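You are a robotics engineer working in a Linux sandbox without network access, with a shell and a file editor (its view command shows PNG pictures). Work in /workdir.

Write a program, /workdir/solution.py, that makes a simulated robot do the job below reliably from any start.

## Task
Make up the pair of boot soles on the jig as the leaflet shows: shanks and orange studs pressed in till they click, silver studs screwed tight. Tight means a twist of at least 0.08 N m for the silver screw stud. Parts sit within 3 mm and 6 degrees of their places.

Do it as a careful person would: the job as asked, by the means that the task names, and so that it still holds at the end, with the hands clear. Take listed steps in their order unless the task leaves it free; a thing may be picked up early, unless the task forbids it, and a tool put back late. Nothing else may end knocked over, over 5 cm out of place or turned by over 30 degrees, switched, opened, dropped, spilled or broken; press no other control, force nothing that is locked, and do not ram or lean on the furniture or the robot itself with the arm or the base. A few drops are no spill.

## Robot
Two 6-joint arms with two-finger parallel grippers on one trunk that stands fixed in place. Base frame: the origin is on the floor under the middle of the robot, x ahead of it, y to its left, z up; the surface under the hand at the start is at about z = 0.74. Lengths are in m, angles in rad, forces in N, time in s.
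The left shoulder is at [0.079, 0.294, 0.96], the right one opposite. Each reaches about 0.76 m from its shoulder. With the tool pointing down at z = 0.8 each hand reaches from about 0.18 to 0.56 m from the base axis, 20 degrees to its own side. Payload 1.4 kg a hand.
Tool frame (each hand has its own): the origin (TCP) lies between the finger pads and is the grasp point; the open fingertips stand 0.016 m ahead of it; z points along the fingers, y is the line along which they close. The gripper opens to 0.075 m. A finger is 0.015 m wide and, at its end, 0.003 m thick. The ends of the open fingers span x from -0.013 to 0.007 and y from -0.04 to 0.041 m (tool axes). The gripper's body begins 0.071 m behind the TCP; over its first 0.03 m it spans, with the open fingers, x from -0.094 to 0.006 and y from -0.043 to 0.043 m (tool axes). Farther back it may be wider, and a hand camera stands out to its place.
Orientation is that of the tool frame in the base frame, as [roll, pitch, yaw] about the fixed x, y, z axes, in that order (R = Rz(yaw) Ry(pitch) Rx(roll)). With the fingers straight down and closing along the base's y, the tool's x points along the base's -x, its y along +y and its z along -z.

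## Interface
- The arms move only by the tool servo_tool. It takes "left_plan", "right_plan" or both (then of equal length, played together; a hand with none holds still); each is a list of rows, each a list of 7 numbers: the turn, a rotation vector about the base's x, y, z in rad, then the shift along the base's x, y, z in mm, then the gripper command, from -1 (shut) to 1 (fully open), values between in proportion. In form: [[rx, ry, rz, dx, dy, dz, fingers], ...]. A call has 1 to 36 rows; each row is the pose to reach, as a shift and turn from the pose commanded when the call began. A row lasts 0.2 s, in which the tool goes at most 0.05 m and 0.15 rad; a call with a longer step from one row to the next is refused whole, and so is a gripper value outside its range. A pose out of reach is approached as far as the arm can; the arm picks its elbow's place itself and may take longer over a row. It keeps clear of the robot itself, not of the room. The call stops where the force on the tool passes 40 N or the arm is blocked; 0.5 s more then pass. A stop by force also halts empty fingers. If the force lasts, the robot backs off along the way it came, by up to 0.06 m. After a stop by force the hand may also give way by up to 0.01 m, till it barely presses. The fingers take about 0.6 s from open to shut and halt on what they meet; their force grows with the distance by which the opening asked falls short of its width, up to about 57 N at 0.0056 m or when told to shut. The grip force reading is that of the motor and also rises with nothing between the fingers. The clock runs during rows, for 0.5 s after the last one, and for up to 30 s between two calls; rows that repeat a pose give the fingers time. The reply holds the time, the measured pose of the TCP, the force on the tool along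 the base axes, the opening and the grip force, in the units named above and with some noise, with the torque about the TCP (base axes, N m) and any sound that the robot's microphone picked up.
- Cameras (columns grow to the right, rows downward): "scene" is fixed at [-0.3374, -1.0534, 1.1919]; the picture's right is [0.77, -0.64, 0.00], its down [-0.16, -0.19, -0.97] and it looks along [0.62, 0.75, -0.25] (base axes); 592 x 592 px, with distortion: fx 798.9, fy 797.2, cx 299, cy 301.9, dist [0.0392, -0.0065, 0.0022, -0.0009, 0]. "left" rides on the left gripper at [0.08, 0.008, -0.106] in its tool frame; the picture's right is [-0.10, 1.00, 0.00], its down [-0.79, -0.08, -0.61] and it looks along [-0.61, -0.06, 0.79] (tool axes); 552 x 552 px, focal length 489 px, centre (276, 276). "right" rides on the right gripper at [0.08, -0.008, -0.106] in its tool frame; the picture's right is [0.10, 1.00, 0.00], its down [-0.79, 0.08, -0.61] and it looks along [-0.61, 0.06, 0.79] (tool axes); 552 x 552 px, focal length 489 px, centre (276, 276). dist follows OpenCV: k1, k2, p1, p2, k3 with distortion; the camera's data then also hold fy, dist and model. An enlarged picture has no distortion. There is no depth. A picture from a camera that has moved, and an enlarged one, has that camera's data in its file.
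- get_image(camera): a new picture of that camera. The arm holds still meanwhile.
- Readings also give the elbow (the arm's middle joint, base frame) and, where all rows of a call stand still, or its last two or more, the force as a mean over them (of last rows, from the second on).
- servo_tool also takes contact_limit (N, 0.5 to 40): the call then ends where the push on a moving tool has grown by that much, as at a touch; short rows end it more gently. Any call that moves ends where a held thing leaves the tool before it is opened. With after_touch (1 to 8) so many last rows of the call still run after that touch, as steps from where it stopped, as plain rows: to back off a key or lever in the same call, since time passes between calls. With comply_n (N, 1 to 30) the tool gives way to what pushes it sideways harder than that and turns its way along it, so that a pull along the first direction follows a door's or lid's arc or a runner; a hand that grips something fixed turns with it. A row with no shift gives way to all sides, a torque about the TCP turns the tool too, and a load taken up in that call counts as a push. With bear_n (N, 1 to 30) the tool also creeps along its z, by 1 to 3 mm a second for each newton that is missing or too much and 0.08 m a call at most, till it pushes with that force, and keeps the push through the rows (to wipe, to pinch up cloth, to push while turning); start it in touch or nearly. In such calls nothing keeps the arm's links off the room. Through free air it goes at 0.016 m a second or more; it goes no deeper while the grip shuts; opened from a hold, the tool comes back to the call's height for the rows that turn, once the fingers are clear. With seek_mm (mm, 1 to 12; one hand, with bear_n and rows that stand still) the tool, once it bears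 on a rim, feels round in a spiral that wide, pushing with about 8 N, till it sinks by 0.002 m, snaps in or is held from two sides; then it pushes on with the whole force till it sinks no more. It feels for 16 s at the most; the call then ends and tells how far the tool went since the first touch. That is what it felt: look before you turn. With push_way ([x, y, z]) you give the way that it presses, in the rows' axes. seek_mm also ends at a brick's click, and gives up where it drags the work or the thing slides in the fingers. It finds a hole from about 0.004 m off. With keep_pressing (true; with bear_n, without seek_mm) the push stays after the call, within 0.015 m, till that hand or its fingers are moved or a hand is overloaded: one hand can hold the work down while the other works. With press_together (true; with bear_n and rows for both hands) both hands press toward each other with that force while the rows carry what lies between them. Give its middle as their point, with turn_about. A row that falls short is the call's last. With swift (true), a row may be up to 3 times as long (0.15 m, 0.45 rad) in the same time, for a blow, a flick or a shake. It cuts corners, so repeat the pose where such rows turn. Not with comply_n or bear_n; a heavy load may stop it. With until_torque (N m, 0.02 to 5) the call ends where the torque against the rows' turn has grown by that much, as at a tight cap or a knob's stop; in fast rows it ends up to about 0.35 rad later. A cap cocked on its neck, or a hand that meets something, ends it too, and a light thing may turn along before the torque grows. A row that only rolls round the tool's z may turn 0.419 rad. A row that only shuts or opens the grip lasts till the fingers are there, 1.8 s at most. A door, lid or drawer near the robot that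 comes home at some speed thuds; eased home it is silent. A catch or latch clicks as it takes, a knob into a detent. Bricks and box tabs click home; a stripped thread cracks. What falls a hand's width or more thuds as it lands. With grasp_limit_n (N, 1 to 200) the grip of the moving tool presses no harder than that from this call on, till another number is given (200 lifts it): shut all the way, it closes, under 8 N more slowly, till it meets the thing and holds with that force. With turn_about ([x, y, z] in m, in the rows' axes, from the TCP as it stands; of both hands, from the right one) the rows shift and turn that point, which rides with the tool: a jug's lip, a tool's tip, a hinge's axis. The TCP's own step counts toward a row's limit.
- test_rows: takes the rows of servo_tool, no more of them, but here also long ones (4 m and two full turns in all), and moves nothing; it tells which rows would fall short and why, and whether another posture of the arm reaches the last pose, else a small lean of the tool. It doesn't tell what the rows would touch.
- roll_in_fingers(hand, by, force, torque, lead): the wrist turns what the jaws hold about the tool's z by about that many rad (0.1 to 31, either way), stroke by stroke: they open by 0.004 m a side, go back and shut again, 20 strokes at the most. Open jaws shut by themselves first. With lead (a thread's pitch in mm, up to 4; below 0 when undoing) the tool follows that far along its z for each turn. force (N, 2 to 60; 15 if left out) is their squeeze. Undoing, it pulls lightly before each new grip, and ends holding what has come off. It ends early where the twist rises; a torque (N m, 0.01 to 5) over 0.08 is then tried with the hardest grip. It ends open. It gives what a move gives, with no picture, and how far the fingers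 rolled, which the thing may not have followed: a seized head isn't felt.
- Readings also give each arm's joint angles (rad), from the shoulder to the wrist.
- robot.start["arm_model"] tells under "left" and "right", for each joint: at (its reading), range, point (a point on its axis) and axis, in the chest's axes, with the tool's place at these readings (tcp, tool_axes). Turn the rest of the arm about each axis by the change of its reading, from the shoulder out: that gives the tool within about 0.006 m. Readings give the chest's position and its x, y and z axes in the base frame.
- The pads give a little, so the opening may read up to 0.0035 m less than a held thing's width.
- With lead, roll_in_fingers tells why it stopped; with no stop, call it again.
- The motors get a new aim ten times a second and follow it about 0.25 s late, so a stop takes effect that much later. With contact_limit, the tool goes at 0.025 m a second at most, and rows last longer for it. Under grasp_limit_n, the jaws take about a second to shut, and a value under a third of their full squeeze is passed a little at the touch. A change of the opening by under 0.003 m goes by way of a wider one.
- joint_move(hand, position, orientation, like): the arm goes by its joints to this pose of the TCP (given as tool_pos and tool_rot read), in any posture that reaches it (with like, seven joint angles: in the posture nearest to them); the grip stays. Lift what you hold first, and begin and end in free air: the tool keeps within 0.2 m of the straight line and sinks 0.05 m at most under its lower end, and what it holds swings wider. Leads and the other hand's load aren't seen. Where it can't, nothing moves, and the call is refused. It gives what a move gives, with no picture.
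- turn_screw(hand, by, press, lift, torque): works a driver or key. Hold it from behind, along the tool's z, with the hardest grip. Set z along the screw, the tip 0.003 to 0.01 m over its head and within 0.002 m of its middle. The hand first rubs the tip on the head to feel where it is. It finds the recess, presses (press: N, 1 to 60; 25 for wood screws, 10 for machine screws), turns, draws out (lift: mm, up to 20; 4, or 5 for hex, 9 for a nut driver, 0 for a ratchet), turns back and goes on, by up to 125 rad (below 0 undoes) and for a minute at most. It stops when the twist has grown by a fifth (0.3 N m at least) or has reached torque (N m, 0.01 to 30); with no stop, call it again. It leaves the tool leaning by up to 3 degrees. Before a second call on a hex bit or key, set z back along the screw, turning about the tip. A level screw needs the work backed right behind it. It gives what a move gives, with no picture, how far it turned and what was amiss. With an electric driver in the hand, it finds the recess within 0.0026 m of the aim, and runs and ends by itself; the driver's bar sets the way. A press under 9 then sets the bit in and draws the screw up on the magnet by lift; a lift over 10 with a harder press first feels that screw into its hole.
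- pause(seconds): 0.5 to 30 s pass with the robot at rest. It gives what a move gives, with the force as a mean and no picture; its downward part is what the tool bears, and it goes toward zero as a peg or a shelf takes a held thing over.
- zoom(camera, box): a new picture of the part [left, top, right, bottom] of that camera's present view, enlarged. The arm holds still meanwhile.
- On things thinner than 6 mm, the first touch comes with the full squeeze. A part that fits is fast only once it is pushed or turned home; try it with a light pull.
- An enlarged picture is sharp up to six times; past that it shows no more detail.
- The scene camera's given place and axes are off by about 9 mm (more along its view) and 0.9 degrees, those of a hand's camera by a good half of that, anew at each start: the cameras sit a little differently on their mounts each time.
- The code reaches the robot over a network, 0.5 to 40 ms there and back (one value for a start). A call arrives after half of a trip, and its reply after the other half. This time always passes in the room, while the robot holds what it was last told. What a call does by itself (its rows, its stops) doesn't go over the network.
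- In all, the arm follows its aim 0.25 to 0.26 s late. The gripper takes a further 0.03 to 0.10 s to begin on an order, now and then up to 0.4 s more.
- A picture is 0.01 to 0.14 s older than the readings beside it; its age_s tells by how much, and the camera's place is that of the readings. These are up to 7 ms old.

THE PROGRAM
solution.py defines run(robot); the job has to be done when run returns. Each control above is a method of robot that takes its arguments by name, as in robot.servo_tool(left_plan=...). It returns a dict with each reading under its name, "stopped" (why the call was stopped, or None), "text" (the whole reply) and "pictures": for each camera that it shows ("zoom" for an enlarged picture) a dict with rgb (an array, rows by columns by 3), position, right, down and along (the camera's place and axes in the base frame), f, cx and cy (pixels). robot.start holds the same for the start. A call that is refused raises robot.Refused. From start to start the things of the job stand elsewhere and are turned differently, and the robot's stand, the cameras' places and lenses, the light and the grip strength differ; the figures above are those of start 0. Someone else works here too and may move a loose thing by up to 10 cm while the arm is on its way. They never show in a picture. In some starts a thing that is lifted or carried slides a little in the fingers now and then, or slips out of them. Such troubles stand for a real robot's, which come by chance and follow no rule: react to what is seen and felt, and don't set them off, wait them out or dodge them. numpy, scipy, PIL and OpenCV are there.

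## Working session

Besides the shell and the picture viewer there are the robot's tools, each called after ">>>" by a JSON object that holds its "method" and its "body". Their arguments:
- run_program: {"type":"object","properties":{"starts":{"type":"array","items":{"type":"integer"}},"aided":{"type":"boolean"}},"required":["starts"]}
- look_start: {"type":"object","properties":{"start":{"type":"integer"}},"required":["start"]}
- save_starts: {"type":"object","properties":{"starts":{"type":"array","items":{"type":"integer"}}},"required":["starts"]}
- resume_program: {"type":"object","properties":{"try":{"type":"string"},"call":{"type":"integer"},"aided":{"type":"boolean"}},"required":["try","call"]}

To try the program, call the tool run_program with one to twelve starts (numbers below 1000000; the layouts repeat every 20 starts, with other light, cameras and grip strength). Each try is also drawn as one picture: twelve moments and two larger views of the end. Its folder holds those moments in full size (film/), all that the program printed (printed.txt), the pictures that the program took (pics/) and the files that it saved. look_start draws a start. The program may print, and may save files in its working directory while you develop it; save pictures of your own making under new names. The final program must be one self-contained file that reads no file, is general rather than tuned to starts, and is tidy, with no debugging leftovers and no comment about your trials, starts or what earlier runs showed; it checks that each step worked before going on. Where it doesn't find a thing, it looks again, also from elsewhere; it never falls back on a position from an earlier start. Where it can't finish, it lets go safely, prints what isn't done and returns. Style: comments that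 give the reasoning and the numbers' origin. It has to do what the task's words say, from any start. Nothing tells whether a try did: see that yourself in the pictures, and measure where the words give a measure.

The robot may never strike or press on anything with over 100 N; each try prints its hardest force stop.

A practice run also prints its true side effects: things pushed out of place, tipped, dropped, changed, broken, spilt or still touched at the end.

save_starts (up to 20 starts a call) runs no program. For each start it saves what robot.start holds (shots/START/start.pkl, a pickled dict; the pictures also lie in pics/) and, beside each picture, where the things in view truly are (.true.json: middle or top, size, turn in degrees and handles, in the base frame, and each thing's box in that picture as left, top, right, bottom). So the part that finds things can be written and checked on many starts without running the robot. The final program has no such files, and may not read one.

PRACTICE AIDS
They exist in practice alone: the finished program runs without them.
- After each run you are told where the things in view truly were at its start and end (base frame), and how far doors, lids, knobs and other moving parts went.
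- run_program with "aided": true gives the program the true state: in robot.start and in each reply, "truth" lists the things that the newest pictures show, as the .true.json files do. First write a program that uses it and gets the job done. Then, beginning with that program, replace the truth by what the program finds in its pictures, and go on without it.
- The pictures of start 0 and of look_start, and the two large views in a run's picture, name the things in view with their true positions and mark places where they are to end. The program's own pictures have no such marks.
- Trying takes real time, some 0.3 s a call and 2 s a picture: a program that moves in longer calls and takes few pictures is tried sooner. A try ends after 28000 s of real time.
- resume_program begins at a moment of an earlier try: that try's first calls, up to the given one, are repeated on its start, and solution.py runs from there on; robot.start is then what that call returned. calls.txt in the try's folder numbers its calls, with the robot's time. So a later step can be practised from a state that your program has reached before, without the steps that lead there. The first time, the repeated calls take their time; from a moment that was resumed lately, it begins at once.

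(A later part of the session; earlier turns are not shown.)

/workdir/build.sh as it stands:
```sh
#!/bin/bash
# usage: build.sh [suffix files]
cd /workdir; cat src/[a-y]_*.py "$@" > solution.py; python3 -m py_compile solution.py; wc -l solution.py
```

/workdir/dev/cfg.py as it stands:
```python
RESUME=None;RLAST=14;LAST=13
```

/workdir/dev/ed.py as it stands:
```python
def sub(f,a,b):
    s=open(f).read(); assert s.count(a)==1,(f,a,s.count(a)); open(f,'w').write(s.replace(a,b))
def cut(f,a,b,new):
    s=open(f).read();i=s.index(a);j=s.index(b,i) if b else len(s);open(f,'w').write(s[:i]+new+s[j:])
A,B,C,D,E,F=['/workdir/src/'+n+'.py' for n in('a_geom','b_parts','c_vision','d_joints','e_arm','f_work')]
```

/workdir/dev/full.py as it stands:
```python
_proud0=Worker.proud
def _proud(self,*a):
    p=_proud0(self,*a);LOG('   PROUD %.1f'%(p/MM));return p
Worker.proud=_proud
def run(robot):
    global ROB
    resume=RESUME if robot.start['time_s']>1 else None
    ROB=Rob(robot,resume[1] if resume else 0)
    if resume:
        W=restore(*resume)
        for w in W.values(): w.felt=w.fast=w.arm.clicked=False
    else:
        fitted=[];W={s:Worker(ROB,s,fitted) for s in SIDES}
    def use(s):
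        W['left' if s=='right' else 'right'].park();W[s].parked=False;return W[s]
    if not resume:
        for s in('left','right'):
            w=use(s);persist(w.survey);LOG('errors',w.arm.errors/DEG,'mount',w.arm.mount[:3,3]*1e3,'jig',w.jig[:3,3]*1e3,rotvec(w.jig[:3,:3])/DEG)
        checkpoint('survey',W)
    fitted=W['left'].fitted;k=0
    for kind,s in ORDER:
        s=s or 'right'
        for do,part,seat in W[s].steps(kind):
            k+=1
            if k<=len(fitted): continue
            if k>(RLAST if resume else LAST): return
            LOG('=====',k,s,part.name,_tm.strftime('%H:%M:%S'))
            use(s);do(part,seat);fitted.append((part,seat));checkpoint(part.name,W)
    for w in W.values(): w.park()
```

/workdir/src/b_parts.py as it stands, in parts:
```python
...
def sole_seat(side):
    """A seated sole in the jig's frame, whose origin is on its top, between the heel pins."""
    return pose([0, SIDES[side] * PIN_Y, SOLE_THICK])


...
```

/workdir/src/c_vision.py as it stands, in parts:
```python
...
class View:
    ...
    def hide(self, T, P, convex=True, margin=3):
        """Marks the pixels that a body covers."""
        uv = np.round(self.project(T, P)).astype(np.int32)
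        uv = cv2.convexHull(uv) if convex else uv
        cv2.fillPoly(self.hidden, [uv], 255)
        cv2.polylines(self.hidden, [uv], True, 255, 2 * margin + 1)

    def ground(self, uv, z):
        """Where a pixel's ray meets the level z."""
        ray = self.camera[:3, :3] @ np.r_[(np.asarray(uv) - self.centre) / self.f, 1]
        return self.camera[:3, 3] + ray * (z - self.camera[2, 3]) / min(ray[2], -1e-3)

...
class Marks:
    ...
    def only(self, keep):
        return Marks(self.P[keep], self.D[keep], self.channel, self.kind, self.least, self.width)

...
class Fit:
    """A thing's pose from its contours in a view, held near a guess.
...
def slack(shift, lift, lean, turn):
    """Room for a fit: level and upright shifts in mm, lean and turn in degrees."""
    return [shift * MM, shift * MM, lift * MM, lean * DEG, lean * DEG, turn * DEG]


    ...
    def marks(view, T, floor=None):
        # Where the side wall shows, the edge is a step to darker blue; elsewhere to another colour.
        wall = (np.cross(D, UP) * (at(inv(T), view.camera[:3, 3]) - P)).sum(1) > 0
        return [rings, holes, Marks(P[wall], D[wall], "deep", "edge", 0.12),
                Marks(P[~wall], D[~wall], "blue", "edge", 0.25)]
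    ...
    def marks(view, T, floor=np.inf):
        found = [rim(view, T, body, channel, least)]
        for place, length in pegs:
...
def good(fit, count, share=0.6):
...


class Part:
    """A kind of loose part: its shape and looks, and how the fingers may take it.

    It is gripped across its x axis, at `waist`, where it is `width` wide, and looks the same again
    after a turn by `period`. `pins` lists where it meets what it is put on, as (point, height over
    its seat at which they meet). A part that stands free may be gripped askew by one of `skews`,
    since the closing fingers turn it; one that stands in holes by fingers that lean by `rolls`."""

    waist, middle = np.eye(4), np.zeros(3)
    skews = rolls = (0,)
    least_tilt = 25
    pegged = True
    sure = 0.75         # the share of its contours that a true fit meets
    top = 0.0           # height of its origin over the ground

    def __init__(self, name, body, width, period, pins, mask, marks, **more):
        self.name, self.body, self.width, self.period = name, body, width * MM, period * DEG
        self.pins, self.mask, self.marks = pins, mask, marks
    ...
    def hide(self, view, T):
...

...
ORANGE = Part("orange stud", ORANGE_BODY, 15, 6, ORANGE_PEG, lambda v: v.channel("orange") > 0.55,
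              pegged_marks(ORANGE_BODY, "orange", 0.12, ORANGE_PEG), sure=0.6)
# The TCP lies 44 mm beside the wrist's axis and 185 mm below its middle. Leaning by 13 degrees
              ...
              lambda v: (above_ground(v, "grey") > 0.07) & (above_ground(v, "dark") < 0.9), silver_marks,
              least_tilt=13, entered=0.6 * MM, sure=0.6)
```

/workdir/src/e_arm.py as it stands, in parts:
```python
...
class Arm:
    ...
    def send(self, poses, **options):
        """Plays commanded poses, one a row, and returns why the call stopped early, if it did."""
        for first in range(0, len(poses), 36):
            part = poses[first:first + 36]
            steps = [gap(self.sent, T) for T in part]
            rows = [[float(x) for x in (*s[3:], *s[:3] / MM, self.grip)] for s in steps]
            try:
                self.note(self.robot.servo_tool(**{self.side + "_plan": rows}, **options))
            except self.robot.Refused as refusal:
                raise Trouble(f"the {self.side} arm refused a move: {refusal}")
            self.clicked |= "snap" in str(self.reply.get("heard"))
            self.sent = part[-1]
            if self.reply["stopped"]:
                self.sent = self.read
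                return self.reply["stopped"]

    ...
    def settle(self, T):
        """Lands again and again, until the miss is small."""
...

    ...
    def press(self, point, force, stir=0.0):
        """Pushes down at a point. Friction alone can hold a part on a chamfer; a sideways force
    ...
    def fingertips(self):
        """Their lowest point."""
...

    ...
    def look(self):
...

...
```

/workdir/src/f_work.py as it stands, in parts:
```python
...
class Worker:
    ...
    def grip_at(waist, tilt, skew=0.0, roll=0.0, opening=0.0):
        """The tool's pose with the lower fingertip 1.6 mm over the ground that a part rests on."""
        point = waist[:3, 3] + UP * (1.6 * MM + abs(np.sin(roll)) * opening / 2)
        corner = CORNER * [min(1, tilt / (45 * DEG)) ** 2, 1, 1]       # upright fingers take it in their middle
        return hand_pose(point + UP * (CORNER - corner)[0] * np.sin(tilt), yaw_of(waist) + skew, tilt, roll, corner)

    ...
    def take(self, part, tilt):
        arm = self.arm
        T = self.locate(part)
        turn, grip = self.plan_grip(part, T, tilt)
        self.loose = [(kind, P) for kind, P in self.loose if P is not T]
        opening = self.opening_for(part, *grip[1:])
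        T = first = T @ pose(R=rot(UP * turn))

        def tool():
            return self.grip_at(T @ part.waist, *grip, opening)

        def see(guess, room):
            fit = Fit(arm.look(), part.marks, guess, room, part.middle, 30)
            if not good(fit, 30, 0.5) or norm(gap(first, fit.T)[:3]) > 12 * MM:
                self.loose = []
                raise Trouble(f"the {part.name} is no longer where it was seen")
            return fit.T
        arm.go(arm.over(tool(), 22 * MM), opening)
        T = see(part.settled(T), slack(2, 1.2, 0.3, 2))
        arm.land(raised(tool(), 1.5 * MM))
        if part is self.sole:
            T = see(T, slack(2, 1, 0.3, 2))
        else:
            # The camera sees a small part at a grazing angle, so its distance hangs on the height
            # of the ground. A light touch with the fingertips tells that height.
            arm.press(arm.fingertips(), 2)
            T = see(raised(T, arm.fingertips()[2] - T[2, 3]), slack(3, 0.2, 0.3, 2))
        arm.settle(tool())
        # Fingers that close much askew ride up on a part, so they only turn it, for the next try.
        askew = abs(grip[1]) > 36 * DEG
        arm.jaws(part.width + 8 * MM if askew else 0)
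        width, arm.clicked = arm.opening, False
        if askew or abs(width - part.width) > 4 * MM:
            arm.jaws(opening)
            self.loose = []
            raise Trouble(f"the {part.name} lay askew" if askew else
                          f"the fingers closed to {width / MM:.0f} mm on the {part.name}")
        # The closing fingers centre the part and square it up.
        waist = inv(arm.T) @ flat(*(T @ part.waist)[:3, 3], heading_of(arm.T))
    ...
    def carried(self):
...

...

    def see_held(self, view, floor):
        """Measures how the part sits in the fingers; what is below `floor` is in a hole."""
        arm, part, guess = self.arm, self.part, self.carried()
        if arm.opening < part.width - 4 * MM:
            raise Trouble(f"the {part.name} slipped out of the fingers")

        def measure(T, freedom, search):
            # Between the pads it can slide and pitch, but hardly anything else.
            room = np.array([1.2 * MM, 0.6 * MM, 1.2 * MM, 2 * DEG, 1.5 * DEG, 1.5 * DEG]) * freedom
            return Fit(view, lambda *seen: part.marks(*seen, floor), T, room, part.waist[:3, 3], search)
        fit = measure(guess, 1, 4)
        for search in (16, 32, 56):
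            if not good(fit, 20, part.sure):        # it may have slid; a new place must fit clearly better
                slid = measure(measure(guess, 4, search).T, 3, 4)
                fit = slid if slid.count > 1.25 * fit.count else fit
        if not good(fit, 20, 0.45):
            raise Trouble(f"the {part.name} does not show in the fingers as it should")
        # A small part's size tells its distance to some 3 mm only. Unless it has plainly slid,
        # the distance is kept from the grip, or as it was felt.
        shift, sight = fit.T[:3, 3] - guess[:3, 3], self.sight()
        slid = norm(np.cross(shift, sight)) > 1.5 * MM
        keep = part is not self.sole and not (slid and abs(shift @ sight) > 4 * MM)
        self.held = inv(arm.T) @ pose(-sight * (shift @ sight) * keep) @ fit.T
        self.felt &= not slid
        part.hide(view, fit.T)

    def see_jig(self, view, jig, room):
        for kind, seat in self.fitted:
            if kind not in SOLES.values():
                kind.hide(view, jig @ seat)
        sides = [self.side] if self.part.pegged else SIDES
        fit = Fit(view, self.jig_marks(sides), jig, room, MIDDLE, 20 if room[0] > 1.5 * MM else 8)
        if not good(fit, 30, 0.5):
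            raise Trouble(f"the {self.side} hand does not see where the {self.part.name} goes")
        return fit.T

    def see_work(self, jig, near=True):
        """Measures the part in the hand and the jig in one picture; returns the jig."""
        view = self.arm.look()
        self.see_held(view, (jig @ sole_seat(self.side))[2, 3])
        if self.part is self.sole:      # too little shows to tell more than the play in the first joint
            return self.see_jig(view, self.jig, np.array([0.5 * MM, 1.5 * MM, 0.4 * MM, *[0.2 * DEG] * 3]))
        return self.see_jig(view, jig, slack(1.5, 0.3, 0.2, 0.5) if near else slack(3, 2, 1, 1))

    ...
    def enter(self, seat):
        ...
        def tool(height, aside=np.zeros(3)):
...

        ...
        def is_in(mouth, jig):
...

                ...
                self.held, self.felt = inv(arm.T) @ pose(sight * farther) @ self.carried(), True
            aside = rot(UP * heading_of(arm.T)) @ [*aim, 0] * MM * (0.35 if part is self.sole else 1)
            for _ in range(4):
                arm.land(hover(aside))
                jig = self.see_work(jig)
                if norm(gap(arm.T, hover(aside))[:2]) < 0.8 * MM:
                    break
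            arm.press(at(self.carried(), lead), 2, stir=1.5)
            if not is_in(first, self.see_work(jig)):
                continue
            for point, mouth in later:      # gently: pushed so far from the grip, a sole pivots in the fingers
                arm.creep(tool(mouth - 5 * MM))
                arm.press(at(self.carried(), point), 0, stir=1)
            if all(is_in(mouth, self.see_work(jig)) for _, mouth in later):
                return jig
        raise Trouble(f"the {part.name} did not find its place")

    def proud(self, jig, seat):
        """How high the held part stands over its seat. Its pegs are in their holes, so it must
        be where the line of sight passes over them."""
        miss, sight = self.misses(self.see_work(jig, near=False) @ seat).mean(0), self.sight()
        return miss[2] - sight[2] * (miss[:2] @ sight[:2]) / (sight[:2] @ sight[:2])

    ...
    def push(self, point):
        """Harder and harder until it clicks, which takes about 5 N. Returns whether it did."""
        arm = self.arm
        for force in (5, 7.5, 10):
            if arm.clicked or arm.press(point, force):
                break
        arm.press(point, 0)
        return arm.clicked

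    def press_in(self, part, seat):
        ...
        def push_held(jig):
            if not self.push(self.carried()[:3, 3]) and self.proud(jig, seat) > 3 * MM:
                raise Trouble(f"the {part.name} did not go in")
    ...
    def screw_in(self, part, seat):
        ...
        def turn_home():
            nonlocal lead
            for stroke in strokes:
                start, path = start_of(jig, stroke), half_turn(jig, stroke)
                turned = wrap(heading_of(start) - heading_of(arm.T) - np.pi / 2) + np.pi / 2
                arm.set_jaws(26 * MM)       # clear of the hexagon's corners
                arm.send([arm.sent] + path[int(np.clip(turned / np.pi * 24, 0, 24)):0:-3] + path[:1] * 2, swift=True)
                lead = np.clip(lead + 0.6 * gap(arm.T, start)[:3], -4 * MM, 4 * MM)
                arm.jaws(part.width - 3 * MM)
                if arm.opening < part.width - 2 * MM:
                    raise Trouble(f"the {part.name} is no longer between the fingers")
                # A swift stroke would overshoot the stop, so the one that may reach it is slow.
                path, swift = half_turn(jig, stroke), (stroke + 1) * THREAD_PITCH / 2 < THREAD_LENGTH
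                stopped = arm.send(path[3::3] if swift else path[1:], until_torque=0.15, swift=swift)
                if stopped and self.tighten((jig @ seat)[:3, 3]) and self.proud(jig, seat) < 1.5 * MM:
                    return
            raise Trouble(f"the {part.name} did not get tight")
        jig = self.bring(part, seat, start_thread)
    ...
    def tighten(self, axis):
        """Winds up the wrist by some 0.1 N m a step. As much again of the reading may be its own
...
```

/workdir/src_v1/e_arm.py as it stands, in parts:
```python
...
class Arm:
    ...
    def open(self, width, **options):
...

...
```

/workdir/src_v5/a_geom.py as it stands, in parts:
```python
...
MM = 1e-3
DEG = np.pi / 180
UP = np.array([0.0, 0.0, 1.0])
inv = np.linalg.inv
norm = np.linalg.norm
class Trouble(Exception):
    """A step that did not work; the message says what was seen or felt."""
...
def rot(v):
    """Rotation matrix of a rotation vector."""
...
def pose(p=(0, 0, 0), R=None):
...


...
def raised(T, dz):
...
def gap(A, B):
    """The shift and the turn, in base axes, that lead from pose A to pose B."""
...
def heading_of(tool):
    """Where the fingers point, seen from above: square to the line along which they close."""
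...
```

View /tmp/v.png

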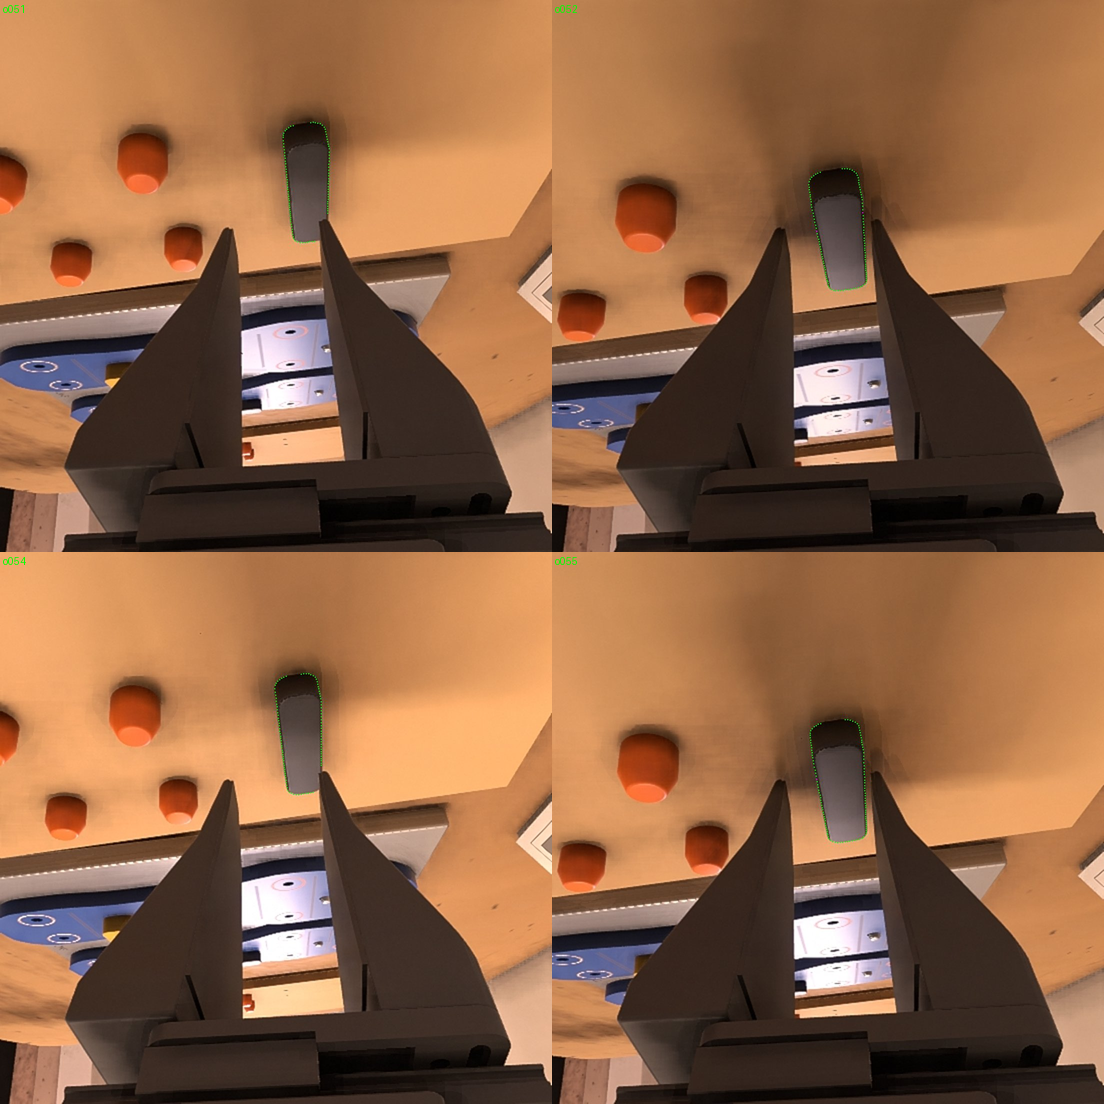

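```bash
cd /workdir && rm -rf src_v6 && cp -r src src_v6 && cat > /tmp/e.py <<'EOF'
exec(open('/workdir/dev/ed.py').read())
sub(E,'''            self.clicked |= "snap" in str(self.reply.get("heard"))
''','''            heard = str(self.reply.get("heard"))        # a part snaps in, and pops when it is pulled out again
            if "snap" in heard or "pop" in heard:
                self.clicked = heard.rfind("snap") > heard.rfind("pop")
''')
sub(C,'''    waist, middle = np.eye(4), np.zeros(3)
''','''    waist, middle = pose(UP * 0.7 * MM), np.zeros(3)
    pitch = 1.5         # degrees by which one picture may change its pitch in the fingers
''')
sub(C,'''ORANGE_PEG), sure=0.6)''','''ORANGE_PEG), sure=0.6, pitch=0.3)''')
sub(C,'''entered=0.6 * MM, sure=0.6)''','''entered=0.6 * MM, sure=0.6, pitch=0.3)''')
sub(F,'''lower fingertip 1.6 mm over the ground that a part rests on."""''','''lower fingertip 1.6 mm over a part's waist."""''')
cut(F,'''        if part is self.sole:
            T = see(T, slack(2, 1, 0.3, 2))''','''        arm.settle(tool())''','''        T = see(T, slack(2, 1, 0.3, 2))
        if part is not self.sole:
            # The camera sees a small part at a grazing angle, so its distance hangs on the height
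            # of the ground. A light touch with the fingertips tells that height. The touch also
            # takes up play in the joints, so the place across the fingers is kept from before it.
            arm.press(arm.fingertips(), 2)
            touched = see(raised(T, arm.fingertips()[2] - T[2, 3]), slack(3, 0.2, 0.3, 2))
            across = rot(UP * heading_of(arm.T))[:, 1]
            T = pose(across * (gap(touched, T)[:3] @ across)) @ touched
''')
sub(F,'''        T = first = T @ pose(R=rot(UP * turn))
''','''        T = T @ pose(R=rot(UP * turn))
''')
sub(F,'''norm(gap(first, fit.T)[:3]) > 12 * MM''','''norm(gap(guess, fit.T)[:3]) > 12 * MM''')
cut(F,'''    def see_held(self, view, floor):''','''    def see_jig(''','''    def see_held(self, view, floor):
        """Measures how the part sits in the fingers; what is below `floor` is in a hole."""
        arm, part, guess = self.arm, self.part, self.carried()

        def measure(T, shift, turn, pitch, search):
            # Between the pads it can slide and pitch, but hardly anything else.
            room = np.array([shift * MM, shift / 2 * MM, shift * MM, turn * DEG, pitch * DEG, turn * DEG])
            return Fit(view, lambda *seen: part.marks(*seen, floor), T, room, part.waist[:3, 3], search)
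        fit = measure(guess, 1.2, 1.2 * part.pitch, part.pitch, 4)
        for search in (16, 32, 56):
            if not good(fit, 20, part.sure):        # it may have slid; a new place must fit clearly better
                moved = measure(measure(guess, 5, 6, 6, search).T, 3.5, 4, 4, 4)
                fit = moved if good(moved, 1.4 * fit.count, 0.9 * part.sure) else fit
        if not good(fit, 12, 0.35):
            raise Trouble(f"the {part.name} does not show in the fingers as it should")
        # A small part's size tells its distance to some 3 mm only. Unless it has plainly slid,
        # the distance is kept from the grip, or as it was felt.
        shift, sight = fit.T[:3, 3] - guess[:3, 3], self.sight()
        slid = norm(np.cross(shift, sight)) > 1.5 * MM
        keep = part is not self.sole and not (slid and abs(shift @ sight) > 4 * MM)
        self.held = inv(arm.T) @ pose(-sight * (shift @ sight) * keep) @ fit.T
        self.felt &= not slid

''')
cut(F,'''    def see_work(self, jig, near=True):''','''        if self.part is self.sole:      # too little''','''    def see_work(self, jig, near=True, sunk=False):
        """Measures the part in the hand and the jig in one picture; returns the jig. A small part
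        that may have `sunk` in is not measured: the rings and studs behind it would spoil that."""
        view = self.arm.look()
        if self.arm.opening < self.part.width - 4 * MM:
            raise Trouble(f"the {self.part.name} slipped out of the fingers")
        if not (sunk and self.part.pegged):
            self.see_held(view, (jig @ sole_seat(self.side))[2, 3])
        self.part.hide(view, self.carried())
''')
sub(F,'''            if not is_in(first, self.see_work(jig)):
                continue
''','''            if not arm.clicked and not is_in(first, self.see_work(jig, sunk=True)):
                continue
''')
sub(F,'''    def proud(self, jig, seat):''','''    def proud(self, jig, seat, sunk=False):''')
sub(F,'''self.see_work(jig, near=False) @ seat).mean(0)''','''self.see_work(jig, False, sunk) @ seat).mean(0)''')
sub(F,'''self.proud(jig, seat) > 3 * MM:''','''self.proud(jig, seat, sunk=True) > 3 * MM:''')
sub(F,'''        """Harder and harder until it clicks, which takes about 5 N. Returns whether it did."""''','''        """Harder and harder until it clicks, which takes about 5 N. Returns whether it did.
        It eases off to 2 N only: below that the arm rises, and some 2 N pull a stud out again."""''')
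sub(F,'''        arm.press(point, 0)
        return arm.clicked''','''        arm.press(point, 2)
        return arm.clicked''')
sub(F,'''                if stopped and self.tighten((jig @ seat)[:3, 3]) and self.proud(jig, seat) < 1.5 * MM:
                    return
''','''                # Tight too early, it may be jammed rather than home; then its height has to tell.
                if stopped and self.tighten((jig @ seat)[:3, 3]) and (not swift or self.proud(jig, seat) < 1.5 * MM):
                    return
''')
EOF
python3 /tmp/e.py && echo 'RESUME=None;RLAST=17;LAST=17' > dev/cfg.py && ./build.sh dev/harness.py dev/cfg.py dev/full.py
```

```text
1525 solution.py
```

>>> {"method": "run_program", "body": {"starts": [40,41,42,43,44,45,46,47,48,54]}}

```text
start 40: the program ran to its end; ended at 1215 s after 643 calls; force stops 0; side effects: none; picture: runs/029_start40/film.png
truly, at the start (base frame, m): left boot sole middle [0.575, 0.362, 0.757], turned -92.0 degrees; right boot sole middle [0.552, -0.437, 0.757], turned -84.0 degrees; yellow clamp bar middle [0.645, -0.313, 0.758], turned -86.0 degrees; black shank middle [0.616, 0.234, 0.754], turned 0.0 degrees; orange stud middle [0.521, 0.209, 0.756], turned -90.0 degrees; orange stud middle [0.52, 0.259, 0.756], turned -90.0 degrees; orange stud middle [0.566, 0.209, 0.756], turned -90.0 degrees; orange stud middle [0.565, 0.259, 0.756], turned -90.0 degrees; silver screw stud middle [0.476, 0.208, 0.757], turned -90.0 degrees; silver screw stud middle [0.475, 0.258, 0.757], turned -90.0 degrees; black shank middle [0.584, -0.306, 0.754], turned 4.0 degrees; orange stud middle [0.488, -0.288, 0.756], turned -86.0 degrees; orange stud middle [0.491, -0.337, 0.756], turned -86.0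 degrees; orange stud middle [0.533, -0.285, 0.756], turned -86.0 degrees; orange stud middle [0.536, -0.335, 0.756], turned -86.0 degrees; silver screw stud middle [0.443, -0.29, 0.757], turned -86.0 degrees
truly, at the end (base frame, m): left boot sole middle [0.567, 0.069, 0.756], turned -91.0 degrees; right boot sole middle [0.567, -0.039, 0.756], turned -91.0 degrees; yellow clamp bar middle [0.511, 0.016, 0.766], turned 90.0 degrees; black shank middle [0.561, 0.072, 0.762], turned 90.0 degrees; orange stud middle [0.613, 0.097, 0.764], turned -97.0 degrees; orange stud middle [0.613, 0.039, 0.764], turned -102.0 degrees; silver screw stud middle [0.468, 0.089, 0.766], turned -28.0 degrees; silver screw stud middle [0.468, 0.051, 0.766], turned -32.0 degrees; orange stud middle [0.658, -0.057, 0.764], turned -48.0 degrees; orange stud middle [0.612, -0.069, 0.764], turned -56.0 degrees; silver screw stud middle [0.468, -0.019, 0.766], turned 35.0 degrees; silver screw stud middle [0.467, -0.057, 0.766], turned 31.0 degrees; right sole board middle [0.549, -0.379, 0.746], turned -86.0 degrees; left sole board middle [0.575, 0.304, 0.746], turned -90.0 degrees

start 41: the program crashed; ended at 504 s after 296 calls; force stops 0; side effects: sole stud right is still touched; picture: runs/029_start41/film.png
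truly, at the start (base frame, m): left boot sole middle [0.567, 0.364, 0.757], turned -86.0 degrees; right boot sole middle [0.543, -0.435, 0.757], turned -88.0 degrees; yellow clamp bar middle [0.643, -0.317, 0.758], turned -90.0 degrees; black shank middle [0.62, 0.24, 0.754], turned 6.0 degrees; orange stud middle [0.527, 0.206, 0.756], turned -84.0 degrees; orange stud middle [0.523, 0.256, 0.756], turned -84.0 degrees; orange stud middle [0.572, 0.211, 0.756], turned -84.0 degrees; orange stud middle [0.567, 0.26, 0.756], turned -84.0 degrees; silver screw stud middle [0.483, 0.202, 0.757], turned -84.0 degrees; silver screw stud middle [0.478, 0.251, 0.757], turned -84.0 degrees; black shank middle [0.583, -0.307, 0.754], turned 0.0 degrees; orange stud middle [0.488, -0.282, 0.756], turned -90.0 degrees; orange stud middle [0.488, -0.332, 0.756], turned -90.0 degrees; orange stud middle [0.533, -0.282, 0.756], turned -90.0 degrees; orange stud middle [0.533, -0.332, 0.756], turned -90.0 degrees; silver screw stud middle [0.443, -0.282, 0.757], turned -90.0 degrees
truly, at the end (base frame, m): left boot sole middle [0.566, 0.069, 0.756], turned -90.0 degrees; right boot sole middle [0.567, -0.039, 0.756], turned -90.0 degrees; yellow clamp bar middle [0.511, 0.015, 0.766], turned 90.0 degrees; black shank middle [0.56, 0.072, 0.762], turned 90.0 degrees; orange stud middle [0.658, 0.086, 0.764], turned -84.0 degrees; orange stud middle [0.659, 0.045, 0.764], turned -89.0 degrees; orange stud middle [0.612, 0.098, 0.764], turned -91.0 degrees; orange stud middle [0.613, 0.04, 0.764], turned -102.0 degrees; silver screw stud middle [0.483, 0.202, 0.757], turned -84.0 degrees; silver screw stud middle [0.478, 0.252, 0.757], turned -84.0 degrees; black shank middle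 [0.561, -0.042, 0.762], turned 90.0 degrees; orange stud middle [0.659, -0.015, 0.766], turned -89.0 degrees; orange stud middle [0.488, -0.332, 0.756], turned -90.0 degrees; orange stud middle [0.533, -0.282, 0.756], turned -90.0 degrees; orange stud middle [0.533, -0.332, 0.756], turned -90.0 degrees; silver screw stud middle [0.443, -0.282, 0.757], turned -90.0 degrees
Trying again: the fingers closed to 0 mm on the clamp bar.
Traceback (most recent call last):
  File "solution.py", line 1524, in run
    use(s);do(part,seat);fitted.append((part,seat));checkpoint(part.name,W)
           ~~^^^^^^^^^^^
  File "solution.py", line 1260, in press_in
    top = at(self.bring(part, seat, push_held) @ seat, UP * part.body[:, 2].max())
             ~~~~~~~~~~^^^^^^^^^^^^^^^^^^^^^^^
  File "solution.py", line 1227, in bring
    return persist(once)
  File "solution.py", line 898, in persist
    return step()
  File "solution.py", line 1224, in once
    start(jig)
    ~~~~~^^^^^
  File "solution.py", line 1258, in push_held
    if not self.push(self.carried()[:3, 3]) and self.proud(jig, seat, sunk=True) > 3 * MM:
                                                ~~~~~~~~~~^^^^^^^^^^^^^^^^^^^^^^
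TypeError: _proud() got an unexpected keyword argument 'sunk'

start 42: the program ran to its end; ended at 1197 s after 629 calls; force stops 0; side effects: none; picture: runs/029_start42/film.png
truly, at the start (base frame, m): left boot sole middle [0.557, 0.375, 0.757], turned -85.0 degrees; right boot sole middle [0.561, -0.442, 0.757], turned -87.0 degrees; yellow clamp bar middle [0.658, -0.322, 0.758], turned -89.0 degrees; black shank middle [0.612, 0.253, 0.754], turned 7.0 degrees; orange stud middle [0.521, 0.216, 0.756], turned -83.0 degrees; orange stud middle [0.515, 0.266, 0.756], turned -83.0 degrees; orange stud middle [0.566, 0.222, 0.756], turned -83.0 degrees; orange stud middle [0.56, 0.271, 0.756], turned -83.0 degrees; silver screw stud middle [0.476, 0.211, 0.757], turned -83.0 degrees; silver screw stud middle [0.47, 0.26, 0.757], turned -83.0 degrees; black shank middle [0.598, -0.313, 0.754], turned 1.0 degrees; orange stud middle [0.502, -0.291, 0.756], turned -89.0 degrees; orange stud middle [0.504, -0.341, 0.756], turned -89.0 degrees; orange stud middle [0.547, -0.29, 0.756], turned -89.0 degrees; orange stud middle [0.549, -0.34, 0.756], turned -89.0 degrees; silver screw stud middle [0.457, -0.292, 0.757], turned -89.0 degrees
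truly, at the end (base frame, m): left boot sole middle [0.567, 0.069, 0.756], turned -91.0 degrees; right boot sole middle [0.567, -0.039, 0.756], turned -91.0 degrees; yellow clamp bar middle [0.511, 0.015, 0.766], turned 90.0 degrees; black shank middle [0.561, 0.072, 0.762], turned 90.0 degrees; orange stud middle [0.614, 0.097, 0.764], turned -98.0 degrees; silver screw stud middle [0.469, 0.089, 0.766], turned -29.0 degrees; silver screw stud middle [0.468, 0.051, 0.766], turned -32.0 degrees; black shank middle [0.56, -0.042, 0.762], turned 89.0 degrees; orange stud middle [0.658, -0.057, 0.764], turned -44.0 degrees; orange stud middle [0.612, -0.069, 0.764], turned -55.0 degrees; left sole board middle [0.564, 0.317, 0.746], turned -83.0 degrees; right sole board middle [0.56, -0.384, 0.746], turned -89.0 degrees
Trying again: the clamp bar lay askew.

start 43: the program ran to its end; ended at 1162 s after 619 calls; force stops 0; side effects: none; picture: runs/029_start43/film.png
truly, at the start (base frame, m): left boot sole middle [0.581, 0.353, 0.757], turned -97.0 degrees; right boot sole middle [0.567, -0.428, 0.757], turned -88.0 degrees; yellow clamp bar middle [0.667, -0.31, 0.758], turned -90.0 degrees; black shank middle [0.61, 0.222, 0.754], turned -5.0 degrees; orange stud middle [0.513, 0.205, 0.756], turned -95.0 degrees; orange stud middle [0.517, 0.255, 0.756], turned -95.0 degrees; orange stud middle [0.558, 0.201, 0.756], turned -95.0 degrees; orange stud middle [0.562, 0.251, 0.756], turned -95.0 degrees; silver screw stud middle [0.468, 0.209, 0.757], turned -95.0 degrees; silver screw stud middle [0.472, 0.258, 0.757], turned -95.0 degrees; black shank middle [0.607, -0.3, 0.754], turned 0.0 degrees; orange stud middle [0.512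, -0.275, 0.756], turned -90.0 degrees; orange stud middle [0.512, -0.325, 0.756], turned -90.0 degrees; orange stud middle [0.557, -0.275, 0.756], turned -90.0 degrees; orange stud middle [0.557, -0.325, 0.756], turned -90.0 degrees; silver screw stud middle [0.467, -0.275, 0.757], turned -90.0 degrees
truly, at the end (base frame, m): left boot sole middle [0.567, 0.069, 0.756], turned -91.0 degrees; right boot sole middle [0.567, -0.039, 0.756], turned -91.0 degrees; yellow clamp bar middle [0.511, 0.016, 0.766], turned 90.0 degrees; black shank middle [0.561, 0.072, 0.762], turned 90.0 degrees; orange stud middle [0.659, 0.044, 0.764], turned -91.0 degrees; orange stud middle [0.659, 0.085, 0.764], turned -85.0 degrees; orange stud middle [0.613, 0.04, 0.764], turned -103.0 degrees; orange stud middle [0.614, 0.098, 0.764], turned -99.0 degrees; silver screw stud middle [0.468, 0.051, 0.766], turned -33.0 degrees; silver screw stud middle [0.469, 0.089, 0.766], turned -29.0 degrees; black shank middle [0.561, -0.042, 0.762], turned -90.0 degrees; orange stud middle [0.659, -0.016, 0.764], turned -89.0 degrees; orange stud middle [0.658, -0.057, 0.764], turned -43.0 degrees; orange stud middle [0.613, -0.01, 0.764], turned -75.0 degrees; orange stud middle [0.612, -0.068, 0.764], turned -57.0 degrees; silver screw stud middle [0.468, -0.019, 0.766], turned 34.0 degrees
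Trying again: the clamp bar lay askew.

start 44: the program ran to its end; ended at 1137 s after 604 calls; force stops 0; side effects: none; picture: runs/029_start44/film.png
truly, at the start (base frame, m): left boot sole middle [0.567, 0.343, 0.757], turned -92.0 degrees; right boot sole middle [0.558, -0.436, 0.757], turned -88.0 degrees; yellow clamp bar middle [0.658, -0.318, 0.758], turned -90.0 degrees; black shank middle [0.607, 0.215, 0.754], turned 0.0 degrees; orange stud middle [0.512, 0.19, 0.756], turned -90.0 degrees; orange stud middle [0.512, 0.24, 0.756], turned -90.0 degrees; orange stud middle [0.557, 0.19, 0.756], turned -90.0 degrees; orange stud middle [0.557, 0.24, 0.756], turned -90.0 degrees; silver screw stud middle [0.467, 0.19, 0.757], turned -90.0 degrees; silver screw stud middle [0.467, 0.24, 0.757], turned -90.0 degrees; black shank middle [0.598, -0.308, 0.754], turned 0.0 degrees; orange stud middle [0.503, -0.284, 0.756], turned -90.0 degrees; orange stud middle [0.503, -0.334, 0.756], turned -90.0 degrees; orange stud middle [0.548, -0.284, 0.756], turned -90.0 degrees; orange stud middle [0.548, -0.334, 0.756], turned -90.0 degrees; silver screw stud middle [0.458, -0.284, 0.757], turned -90.0 degrees
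truly, at the end (base frame, m): left boot sole middle [0.568, 0.069, 0.756], turned -91.0 degrees; right boot sole middle [0.567, -0.039, 0.756], turned -91.0 degrees; yellow clamp bar middle [0.511, 0.016, 0.766], turned 90.0 degrees; black shank middle [0.562, 0.072, 0.762], turned 90.0 degrees; orange stud middle [0.66, 0.085, 0.764], turned -85.0 degrees; orange stud middle [0.659, 0.044, 0.764], turned -90.0 degrees; orange stud middle [0.614, 0.098, 0.764], turned -99.0 degrees; orange stud middle [0.613, 0.04, 0.764], turned -104.0 degrees; silver screw stud middle [0.468, 0.051, 0.766], turned -33.0 degrees; silver screw stud middle [0.469, 0.089, 0.766], turned -28.0 degrees; black shank middle [0.561, -0.042, 0.762], turned 89.0 degrees; orange stud middle [0.659, -0.016, 0.764], turned -89.0 degrees; orange stud middle [0.658, -0.057, 0.764], turned -43.0 degrees; orange stud middle [0.613, -0.01, 0.764], turned -74.0 degrees; orange stud middle [0.612, -0.068, 0.764], turned -55.0 degrees; silver screw stud middle [0.468, -0.019, 0.766], turned 35.0 degrees

start 45: the program ran to its end; ended at 1144 s after 598 calls; force stops 0; side effects: none; picture: runs/029_start45/film.png
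truly, at the start (base frame, m): left boot sole middle [0.567, 0.343, 0.757], turned -92.0 degrees; right boot sole middle [0.555, -0.433, 0.757], turned -86.0 degrees; yellow clamp bar middle [0.651, -0.313, 0.758], turned -88.0 degrees; black shank middle [0.607, 0.215, 0.754], turned 0.0 degrees; orange stud middle [0.512, 0.19, 0.756], turned -90.0 degrees; orange stud middle [0.512, 0.24, 0.756], turned -90.0 degrees; orange stud middle [0.557, 0.19, 0.756], turned -90.0 degrees; orange stud middle [0.557, 0.24, 0.756], turned -90.0 degrees; silver screw stud middle [0.467, 0.19, 0.757], turned -90.0 degrees; silver screw stud middle [0.467, 0.24, 0.757], turned -90.0 degrees; black shank middle [0.591, -0.304, 0.754], turned 2.0 degrees; orange stud middle [0.495, -0.282, 0.756], turned -88.0 degrees; orange stud middle [0.497, -0.332, 0.756], turned -88.0 degrees; orange stud middle [0.54, -0.281, 0.756], turned -88.0 degrees; orange stud middle [0.542, -0.331, 0.756], turned -88.0 degrees; silver screw stud middle [0.45, -0.284, 0.757], turned -88.0 degrees
truly, at the end (base frame, m): left boot sole middle [0.568, 0.069, 0.756], turned -91.0 degrees; right boot sole middle [0.567, -0.039, 0.756], turned -91.0 degrees; yellow clamp bar middle [0.511, 0.016, 0.766], turned 90.0 degrees; black shank middle [0.562, 0.072, 0.762], turned 89.0 degrees; orange stud middle [0.66, 0.085, 0.764], turned -86.0 degrees; orange stud middle [0.659, 0.044, 0.764], turned -93.0 degrees; orange stud middle [0.614, 0.098, 0.764], turned -99.0 degrees; orange stud middle [0.613, 0.04, 0.764], turned -104.0 degrees; silver screw stud middle [0.468, 0.051, 0.766], turned -32.0 degrees; silver screw stud middle [0.469, 0.089, 0.766], turned -29.0 degrees; black shank middle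 [0.561, -0.042, 0.762], turned 89.0 degrees; orange stud middle [0.659, -0.016, 0.764], turned -88.0 degrees; orange stud middle [0.658, -0.057, 0.764], turned -43.0 degrees; orange stud middle [0.613, -0.01, 0.764], turned -73.0 degrees; orange stud middle [0.612, -0.068, 0.764], turned -53.0 degrees; silver screw stud middle [0.468, -0.019, 0.766], turned 35.0 degrees

start 46: the program ran to its end; ended at 1223 s after 653 calls; force stops 0; side effects: none; picture: runs/029_start46/film.png
truly, at the start (base frame, m): left boot sole middle [0.567, 0.343, 0.757], turned -92.0 degrees; right boot sole middle [0.557, -0.437, 0.757], turned -86.0 degrees; yellow clamp bar middle [0.653, -0.317, 0.758], turned -88.0 degrees; black shank middle [0.607, 0.215, 0.754], turned 0.0 degrees; orange stud middle [0.512, 0.19, 0.756], turned -90.0 degrees; orange stud middle [0.512, 0.24, 0.756], turned -90.0 degrees; orange stud middle [0.557, 0.19, 0.756], turned -90.0 degrees; orange stud middle [0.557, 0.24, 0.756], turned -90.0 degrees; silver screw stud middle [0.467, 0.19, 0.757], turned -90.0 degrees; silver screw stud middle [0.467, 0.24, 0.757], turned -90.0 degrees; black shank middle [0.593, -0.308, 0.754], turned 2.0 degrees; orange stud middle [0.497, -0.286, 0.756], turned -88.0 degrees; orange stud middle [0.499, -0.336, 0.756], turned -88.0 degrees; orange stud middle [0.542, -0.285, 0.756], turned -88.0 degrees; orange stud middle [0.544, -0.335, 0.756], turned -88.0 degrees; silver screw stud middle [0.452, -0.287, 0.757], turned -88.0 degrees
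truly, at the end (base frame, m): left boot sole middle [0.567, 0.069, 0.756], turned -91.0 degrees; right boot sole middle [0.567, -0.039, 0.756], turned -91.0 degrees; yellow clamp bar middle [0.511, 0.015, 0.766], turned 90.0 degrees; black shank middle [0.561, 0.072, 0.762], turned 90.0 degrees; orange stud middle [0.614, 0.097, 0.764], turned -98.0 degrees; silver screw stud middle [0.468, 0.051, 0.766], turned -32.0 degrees; silver screw stud middle [0.469, 0.089, 0.766], turned -28.0 degrees; orange stud middle [0.658, -0.057, 0.764], turned -49.0 degrees; orange stud middle [0.612, -0.069, 0.764], turned -53.0 degrees; silver screw stud middle [0.468, -0.019, 0.766], turned 33.0 degrees; silver screw stud middle [0.467, -0.057, 0.766], turned 30.0 degrees; right sole board middle [0.555, -0.379, 0.746], turned -88.0 degrees; left sole board middle [0.567, 0.285, 0.746], turned -90.0 degrees

start 47: the program ran to its end; ended at 1198 s after 626 calls; force stops 0; side effects: none; picture: runs/029_start47/film.png
truly, at the start (base frame, m): left boot sole middle [0.567, 0.343, 0.757], turned -92.0 degrees; right boot sole middle [0.557, -0.429, 0.757], turned -82.0 degrees; yellow clamp bar middle [0.644, -0.301, 0.758], turned -84.0 degrees; black shank middle [0.607, 0.215, 0.754], turned 0.0 degrees; orange stud middle [0.512, 0.19, 0.756], turned -90.0 degrees; orange stud middle [0.512, 0.24, 0.756], turned -90.0 degrees; orange stud middle [0.557, 0.19, 0.756], turned -90.0 degrees; orange stud middle [0.557, 0.24, 0.756], turned -90.0 degrees; silver screw stud middle [0.467, 0.19, 0.757], turned -90.0 degrees; silver screw stud middle [0.467, 0.24, 0.757], turned -90.0 degrees; black shank middle [0.584, -0.297, 0.754], turned 6.0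 degrees; orange stud middle [0.486, -0.282, 0.756], turned -84.0 degrees; orange stud middle [0.492, -0.332, 0.756], turned -84.0 degrees; orange stud middle [0.531, -0.278, 0.756], turned -84.0 degrees; orange stud middle [0.536, -0.327, 0.756], turned -84.0 degrees; silver screw stud middle [0.442, -0.287, 0.757], turned -84.0 degrees
truly, at the end (base frame, m): left boot sole middle [0.567, 0.069, 0.756], turned -91.0 degrees; right boot sole middle [0.566, -0.039, 0.756], turned -91.0 degrees; yellow clamp bar middle [0.511, 0.016, 0.766], turned 90.0 degrees; black shank middle [0.561, 0.072, 0.762], turned 90.0 degrees; orange stud middle [0.614, 0.097, 0.764], turned -98.0 degrees; silver screw stud middle [0.468, 0.089, 0.766], turned -28.0 degrees; silver screw stud middle [0.468, 0.051, 0.766], turned -31.0 degrees; black shank middle [0.56, -0.042, 0.762], turned 89.0 degrees; orange stud middle [0.658, -0.057, 0.764], turned -44.0 degrees; orange stud middle [0.613, -0.011, 0.764], turned -53.0 degrees; orange stud middle [0.612, -0.069, 0.764], turned -56.0 degrees; silver screw stud middle [0.468, -0.019, 0.766], turned 34.0 degrees; silver screw stud middle [0.467, -0.057, 0.766], turned 30.0 degrees; right sole board middle [0.552, -0.371, 0.746], turned -84.0 degrees; left sole board middle [0.567, 0.285, 0.746], turned -90.0 degrees

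start 48: the program crashed; ended at 543 s after 325 calls; force stops 0; side effects: sole stud right is still touched; picture: runs/029_start48/film.png
truly, at the start (base frame, m): left boot sole middle [0.556, 0.37, 0.757], turned -86.0 degrees; right boot sole middle [0.567, -0.428, 0.757], turned -88.0 degrees; yellow clamp bar middle [0.667, -0.31, 0.758], turned -90.0 degrees; black shank middle [0.61, 0.247, 0.754], turned 6.0 degrees; orange stud middle [0.519, 0.212, 0.756], turned -84.0 degrees; orange stud middle [0.513, 0.262, 0.756], turned -84.0 degrees; orange stud middle [0.563, 0.217, 0.756], turned -84.0 degrees; orange stud middle [0.558, 0.267, 0.756], turned -84.0 degrees; silver screw stud middle [0.474, 0.207, 0.757], turned -84.0 degrees; silver screw stud middle [0.468, 0.257, 0.757], turned -84.0 degrees; black shank middle [0.607, -0.3, 0.754], turned 0.0 degrees; orange stud middle [0.512, -0.275, 0.756], turned -90.0 degrees; orange stud middle [0.512, -0.325, 0.756], turned -90.0 degrees; orange stud middle [0.557, -0.275, 0.756], turned -90.0 degrees; orange stud middle [0.557, -0.325, 0.756], turned -90.0 degrees; silver screw stud middle [0.467, -0.275, 0.757], turned -90.0 degrees
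truly, at the end (base frame, m): left boot sole middle [0.566, 0.069, 0.756], turned -90.0 degrees; right boot sole middle [0.566, -0.039, 0.756], turned -90.0 degrees; yellow clamp bar middle [0.51, 0.015, 0.766], turned 90.0 degrees; black shank middle [0.56, 0.072, 0.762], turned 90.0 degrees; orange stud middle [0.658, 0.086, 0.764], turned -84.0 degrees; orange stud middle [0.659, 0.045, 0.764], turned -89.0 degrees; orange stud middle [0.612, 0.098, 0.764], turned -91.0 degrees; orange stud middle [0.613, 0.04, 0.764], turned -103.0 degrees; silver screw stud middle [0.474, 0.207, 0.757], turned -84.0 degrees; silver screw stud middle [0.468, 0.257, 0.757], turned -84.0 degrees; black shank middle [0.56, -0.042, 0.762], turned -91.0 degrees; orange stud middle [0.659, -0.016, 0.764], turned -88.0 degrees; orange stud middle [0.658, -0.057, 0.766], turned -41.0 degrees; orange stud middle [0.557, -0.275, 0.756], turned -90.0 degrees; orange stud middle [0.557, -0.325, 0.756], turned -90.0 degrees; silver screw stud middle [0.467, -0.275, 0.757], turned -90.0 degrees
Trying again: the clamp bar lay askew.
Traceback (most recent call last):
  File "solution.py", line 1524, in run
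    use(s);do(part,seat);fitted.append((part,seat));checkpoint(part.name,W)
           ~~^^^^^^^^^^^
  File "solution.py", line 1260, in press_in
    top = at(self.bring(part, seat, push_held) @ seat, UP * part.body[:, 2].max())
             ~~~~~~~~~~^^^^^^^^^^^^^^^^^^^^^^^
  File "solution.py", line 1227, in bring
    return persist(once)
  File "solution.py", line 898, in persist
    return step()
  File "solution.py", line 1224, in once
    start(jig)
    ~~~~~^^^^^
  File "solution.py", line 1258, in push_held
    if not self.push(self.carried()[:3, 3]) and self.proud(jig, seat, sunk=True) > 3 * MM:
                                                ~~~~~~~~~~^^^^^^^^^^^^^^^^^^^^^^
TypeError: _proud() got an unexpected keyword argument 'sunk'

start 54: the program ran to its end; ended at 1185 s after 628 calls; force stops 0; side effects: none; picture: runs/029_start54/film.png
truly, at the start (base frame, m): left boot sole middle [0.575, 0.344, 0.757], turned -94.0 degrees; right boot sole middle [0.555, -0.442, 0.757], turned -90.0 degrees; yellow clamp bar middle [0.66, -0.328, 0.758], turned -92.0 degrees; black shank middle [0.611, 0.215, 0.754], turned -2.0 degrees; orange stud middle [0.515, 0.192, 0.756], turned -92.0 degrees; orange stud middle [0.517, 0.242, 0.756], turned -92.0 degrees; orange stud middle [0.56, 0.191, 0.756], turned -92.0 degrees; orange stud middle [0.561, 0.241, 0.756], turned -92.0 degrees; silver screw stud middle [0.47, 0.194, 0.757], turned -92.0 degrees; silver screw stud middle [0.472, 0.244, 0.757], turned -92.0 degrees; black shank middle [0.601, -0.316, 0.754], turned -2.0 degrees; orange stud middle [0.507, -0.287, 0.756], turned -92.0 degrees; orange stud middle [0.505, -0.337, 0.756], turned -92.0 degrees; orange stud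 middle [0.552, -0.289, 0.756], turned -92.0 degrees; orange stud middle [0.55, -0.339, 0.756], turned -92.0 degrees; silver screw stud middle [0.462, -0.285, 0.757], turned -92.0 degrees
truly, at the end (base frame, m): left boot sole middle [0.567, 0.069, 0.756], turned -91.0 degrees; right boot sole middle [0.567, -0.039, 0.756], turned -91.0 degrees; yellow clamp bar middle [0.511, 0.015, 0.766], turned 90.0 degrees; black shank middle [0.561, 0.072, 0.762], turned 90.0 degrees; orange stud middle [0.659, 0.044, 0.764], turned -91.0 degrees; orange stud middle [0.659, 0.085, 0.764], turned -87.0 degrees; orange stud middle [0.613, 0.04, 0.764], turned -106.0 degrees; orange stud middle [0.613, 0.098, 0.764], turned -100.0 degrees; silver screw stud middle [0.468, 0.051, 0.766], turned -32.0 degrees; silver screw stud middle [0.468, 0.089, 0.766], turned -28.0 degrees; black shank middle [0.561, -0.042, 0.762], turned -91.0 degrees; orange stud middle [0.658, -0.057, 0.764], turned -88.0 degrees; orange stud middle [0.659, -0.016, 0.764], turned -44.0 degrees; orange stud middle [0.612, -0.068, 0.764], turned -76.0 degrees; orange stud middle [0.613, -0.01, 0.764], turned -48.0 degrees; silver screw stud middle [0.467, -0.057, 0.766], turned 30.0 degrees
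Trying again: the right arm was stopped: stopped in row 13 (right hand): the held thing left the tool; the commanded pose is now the measured one.
```

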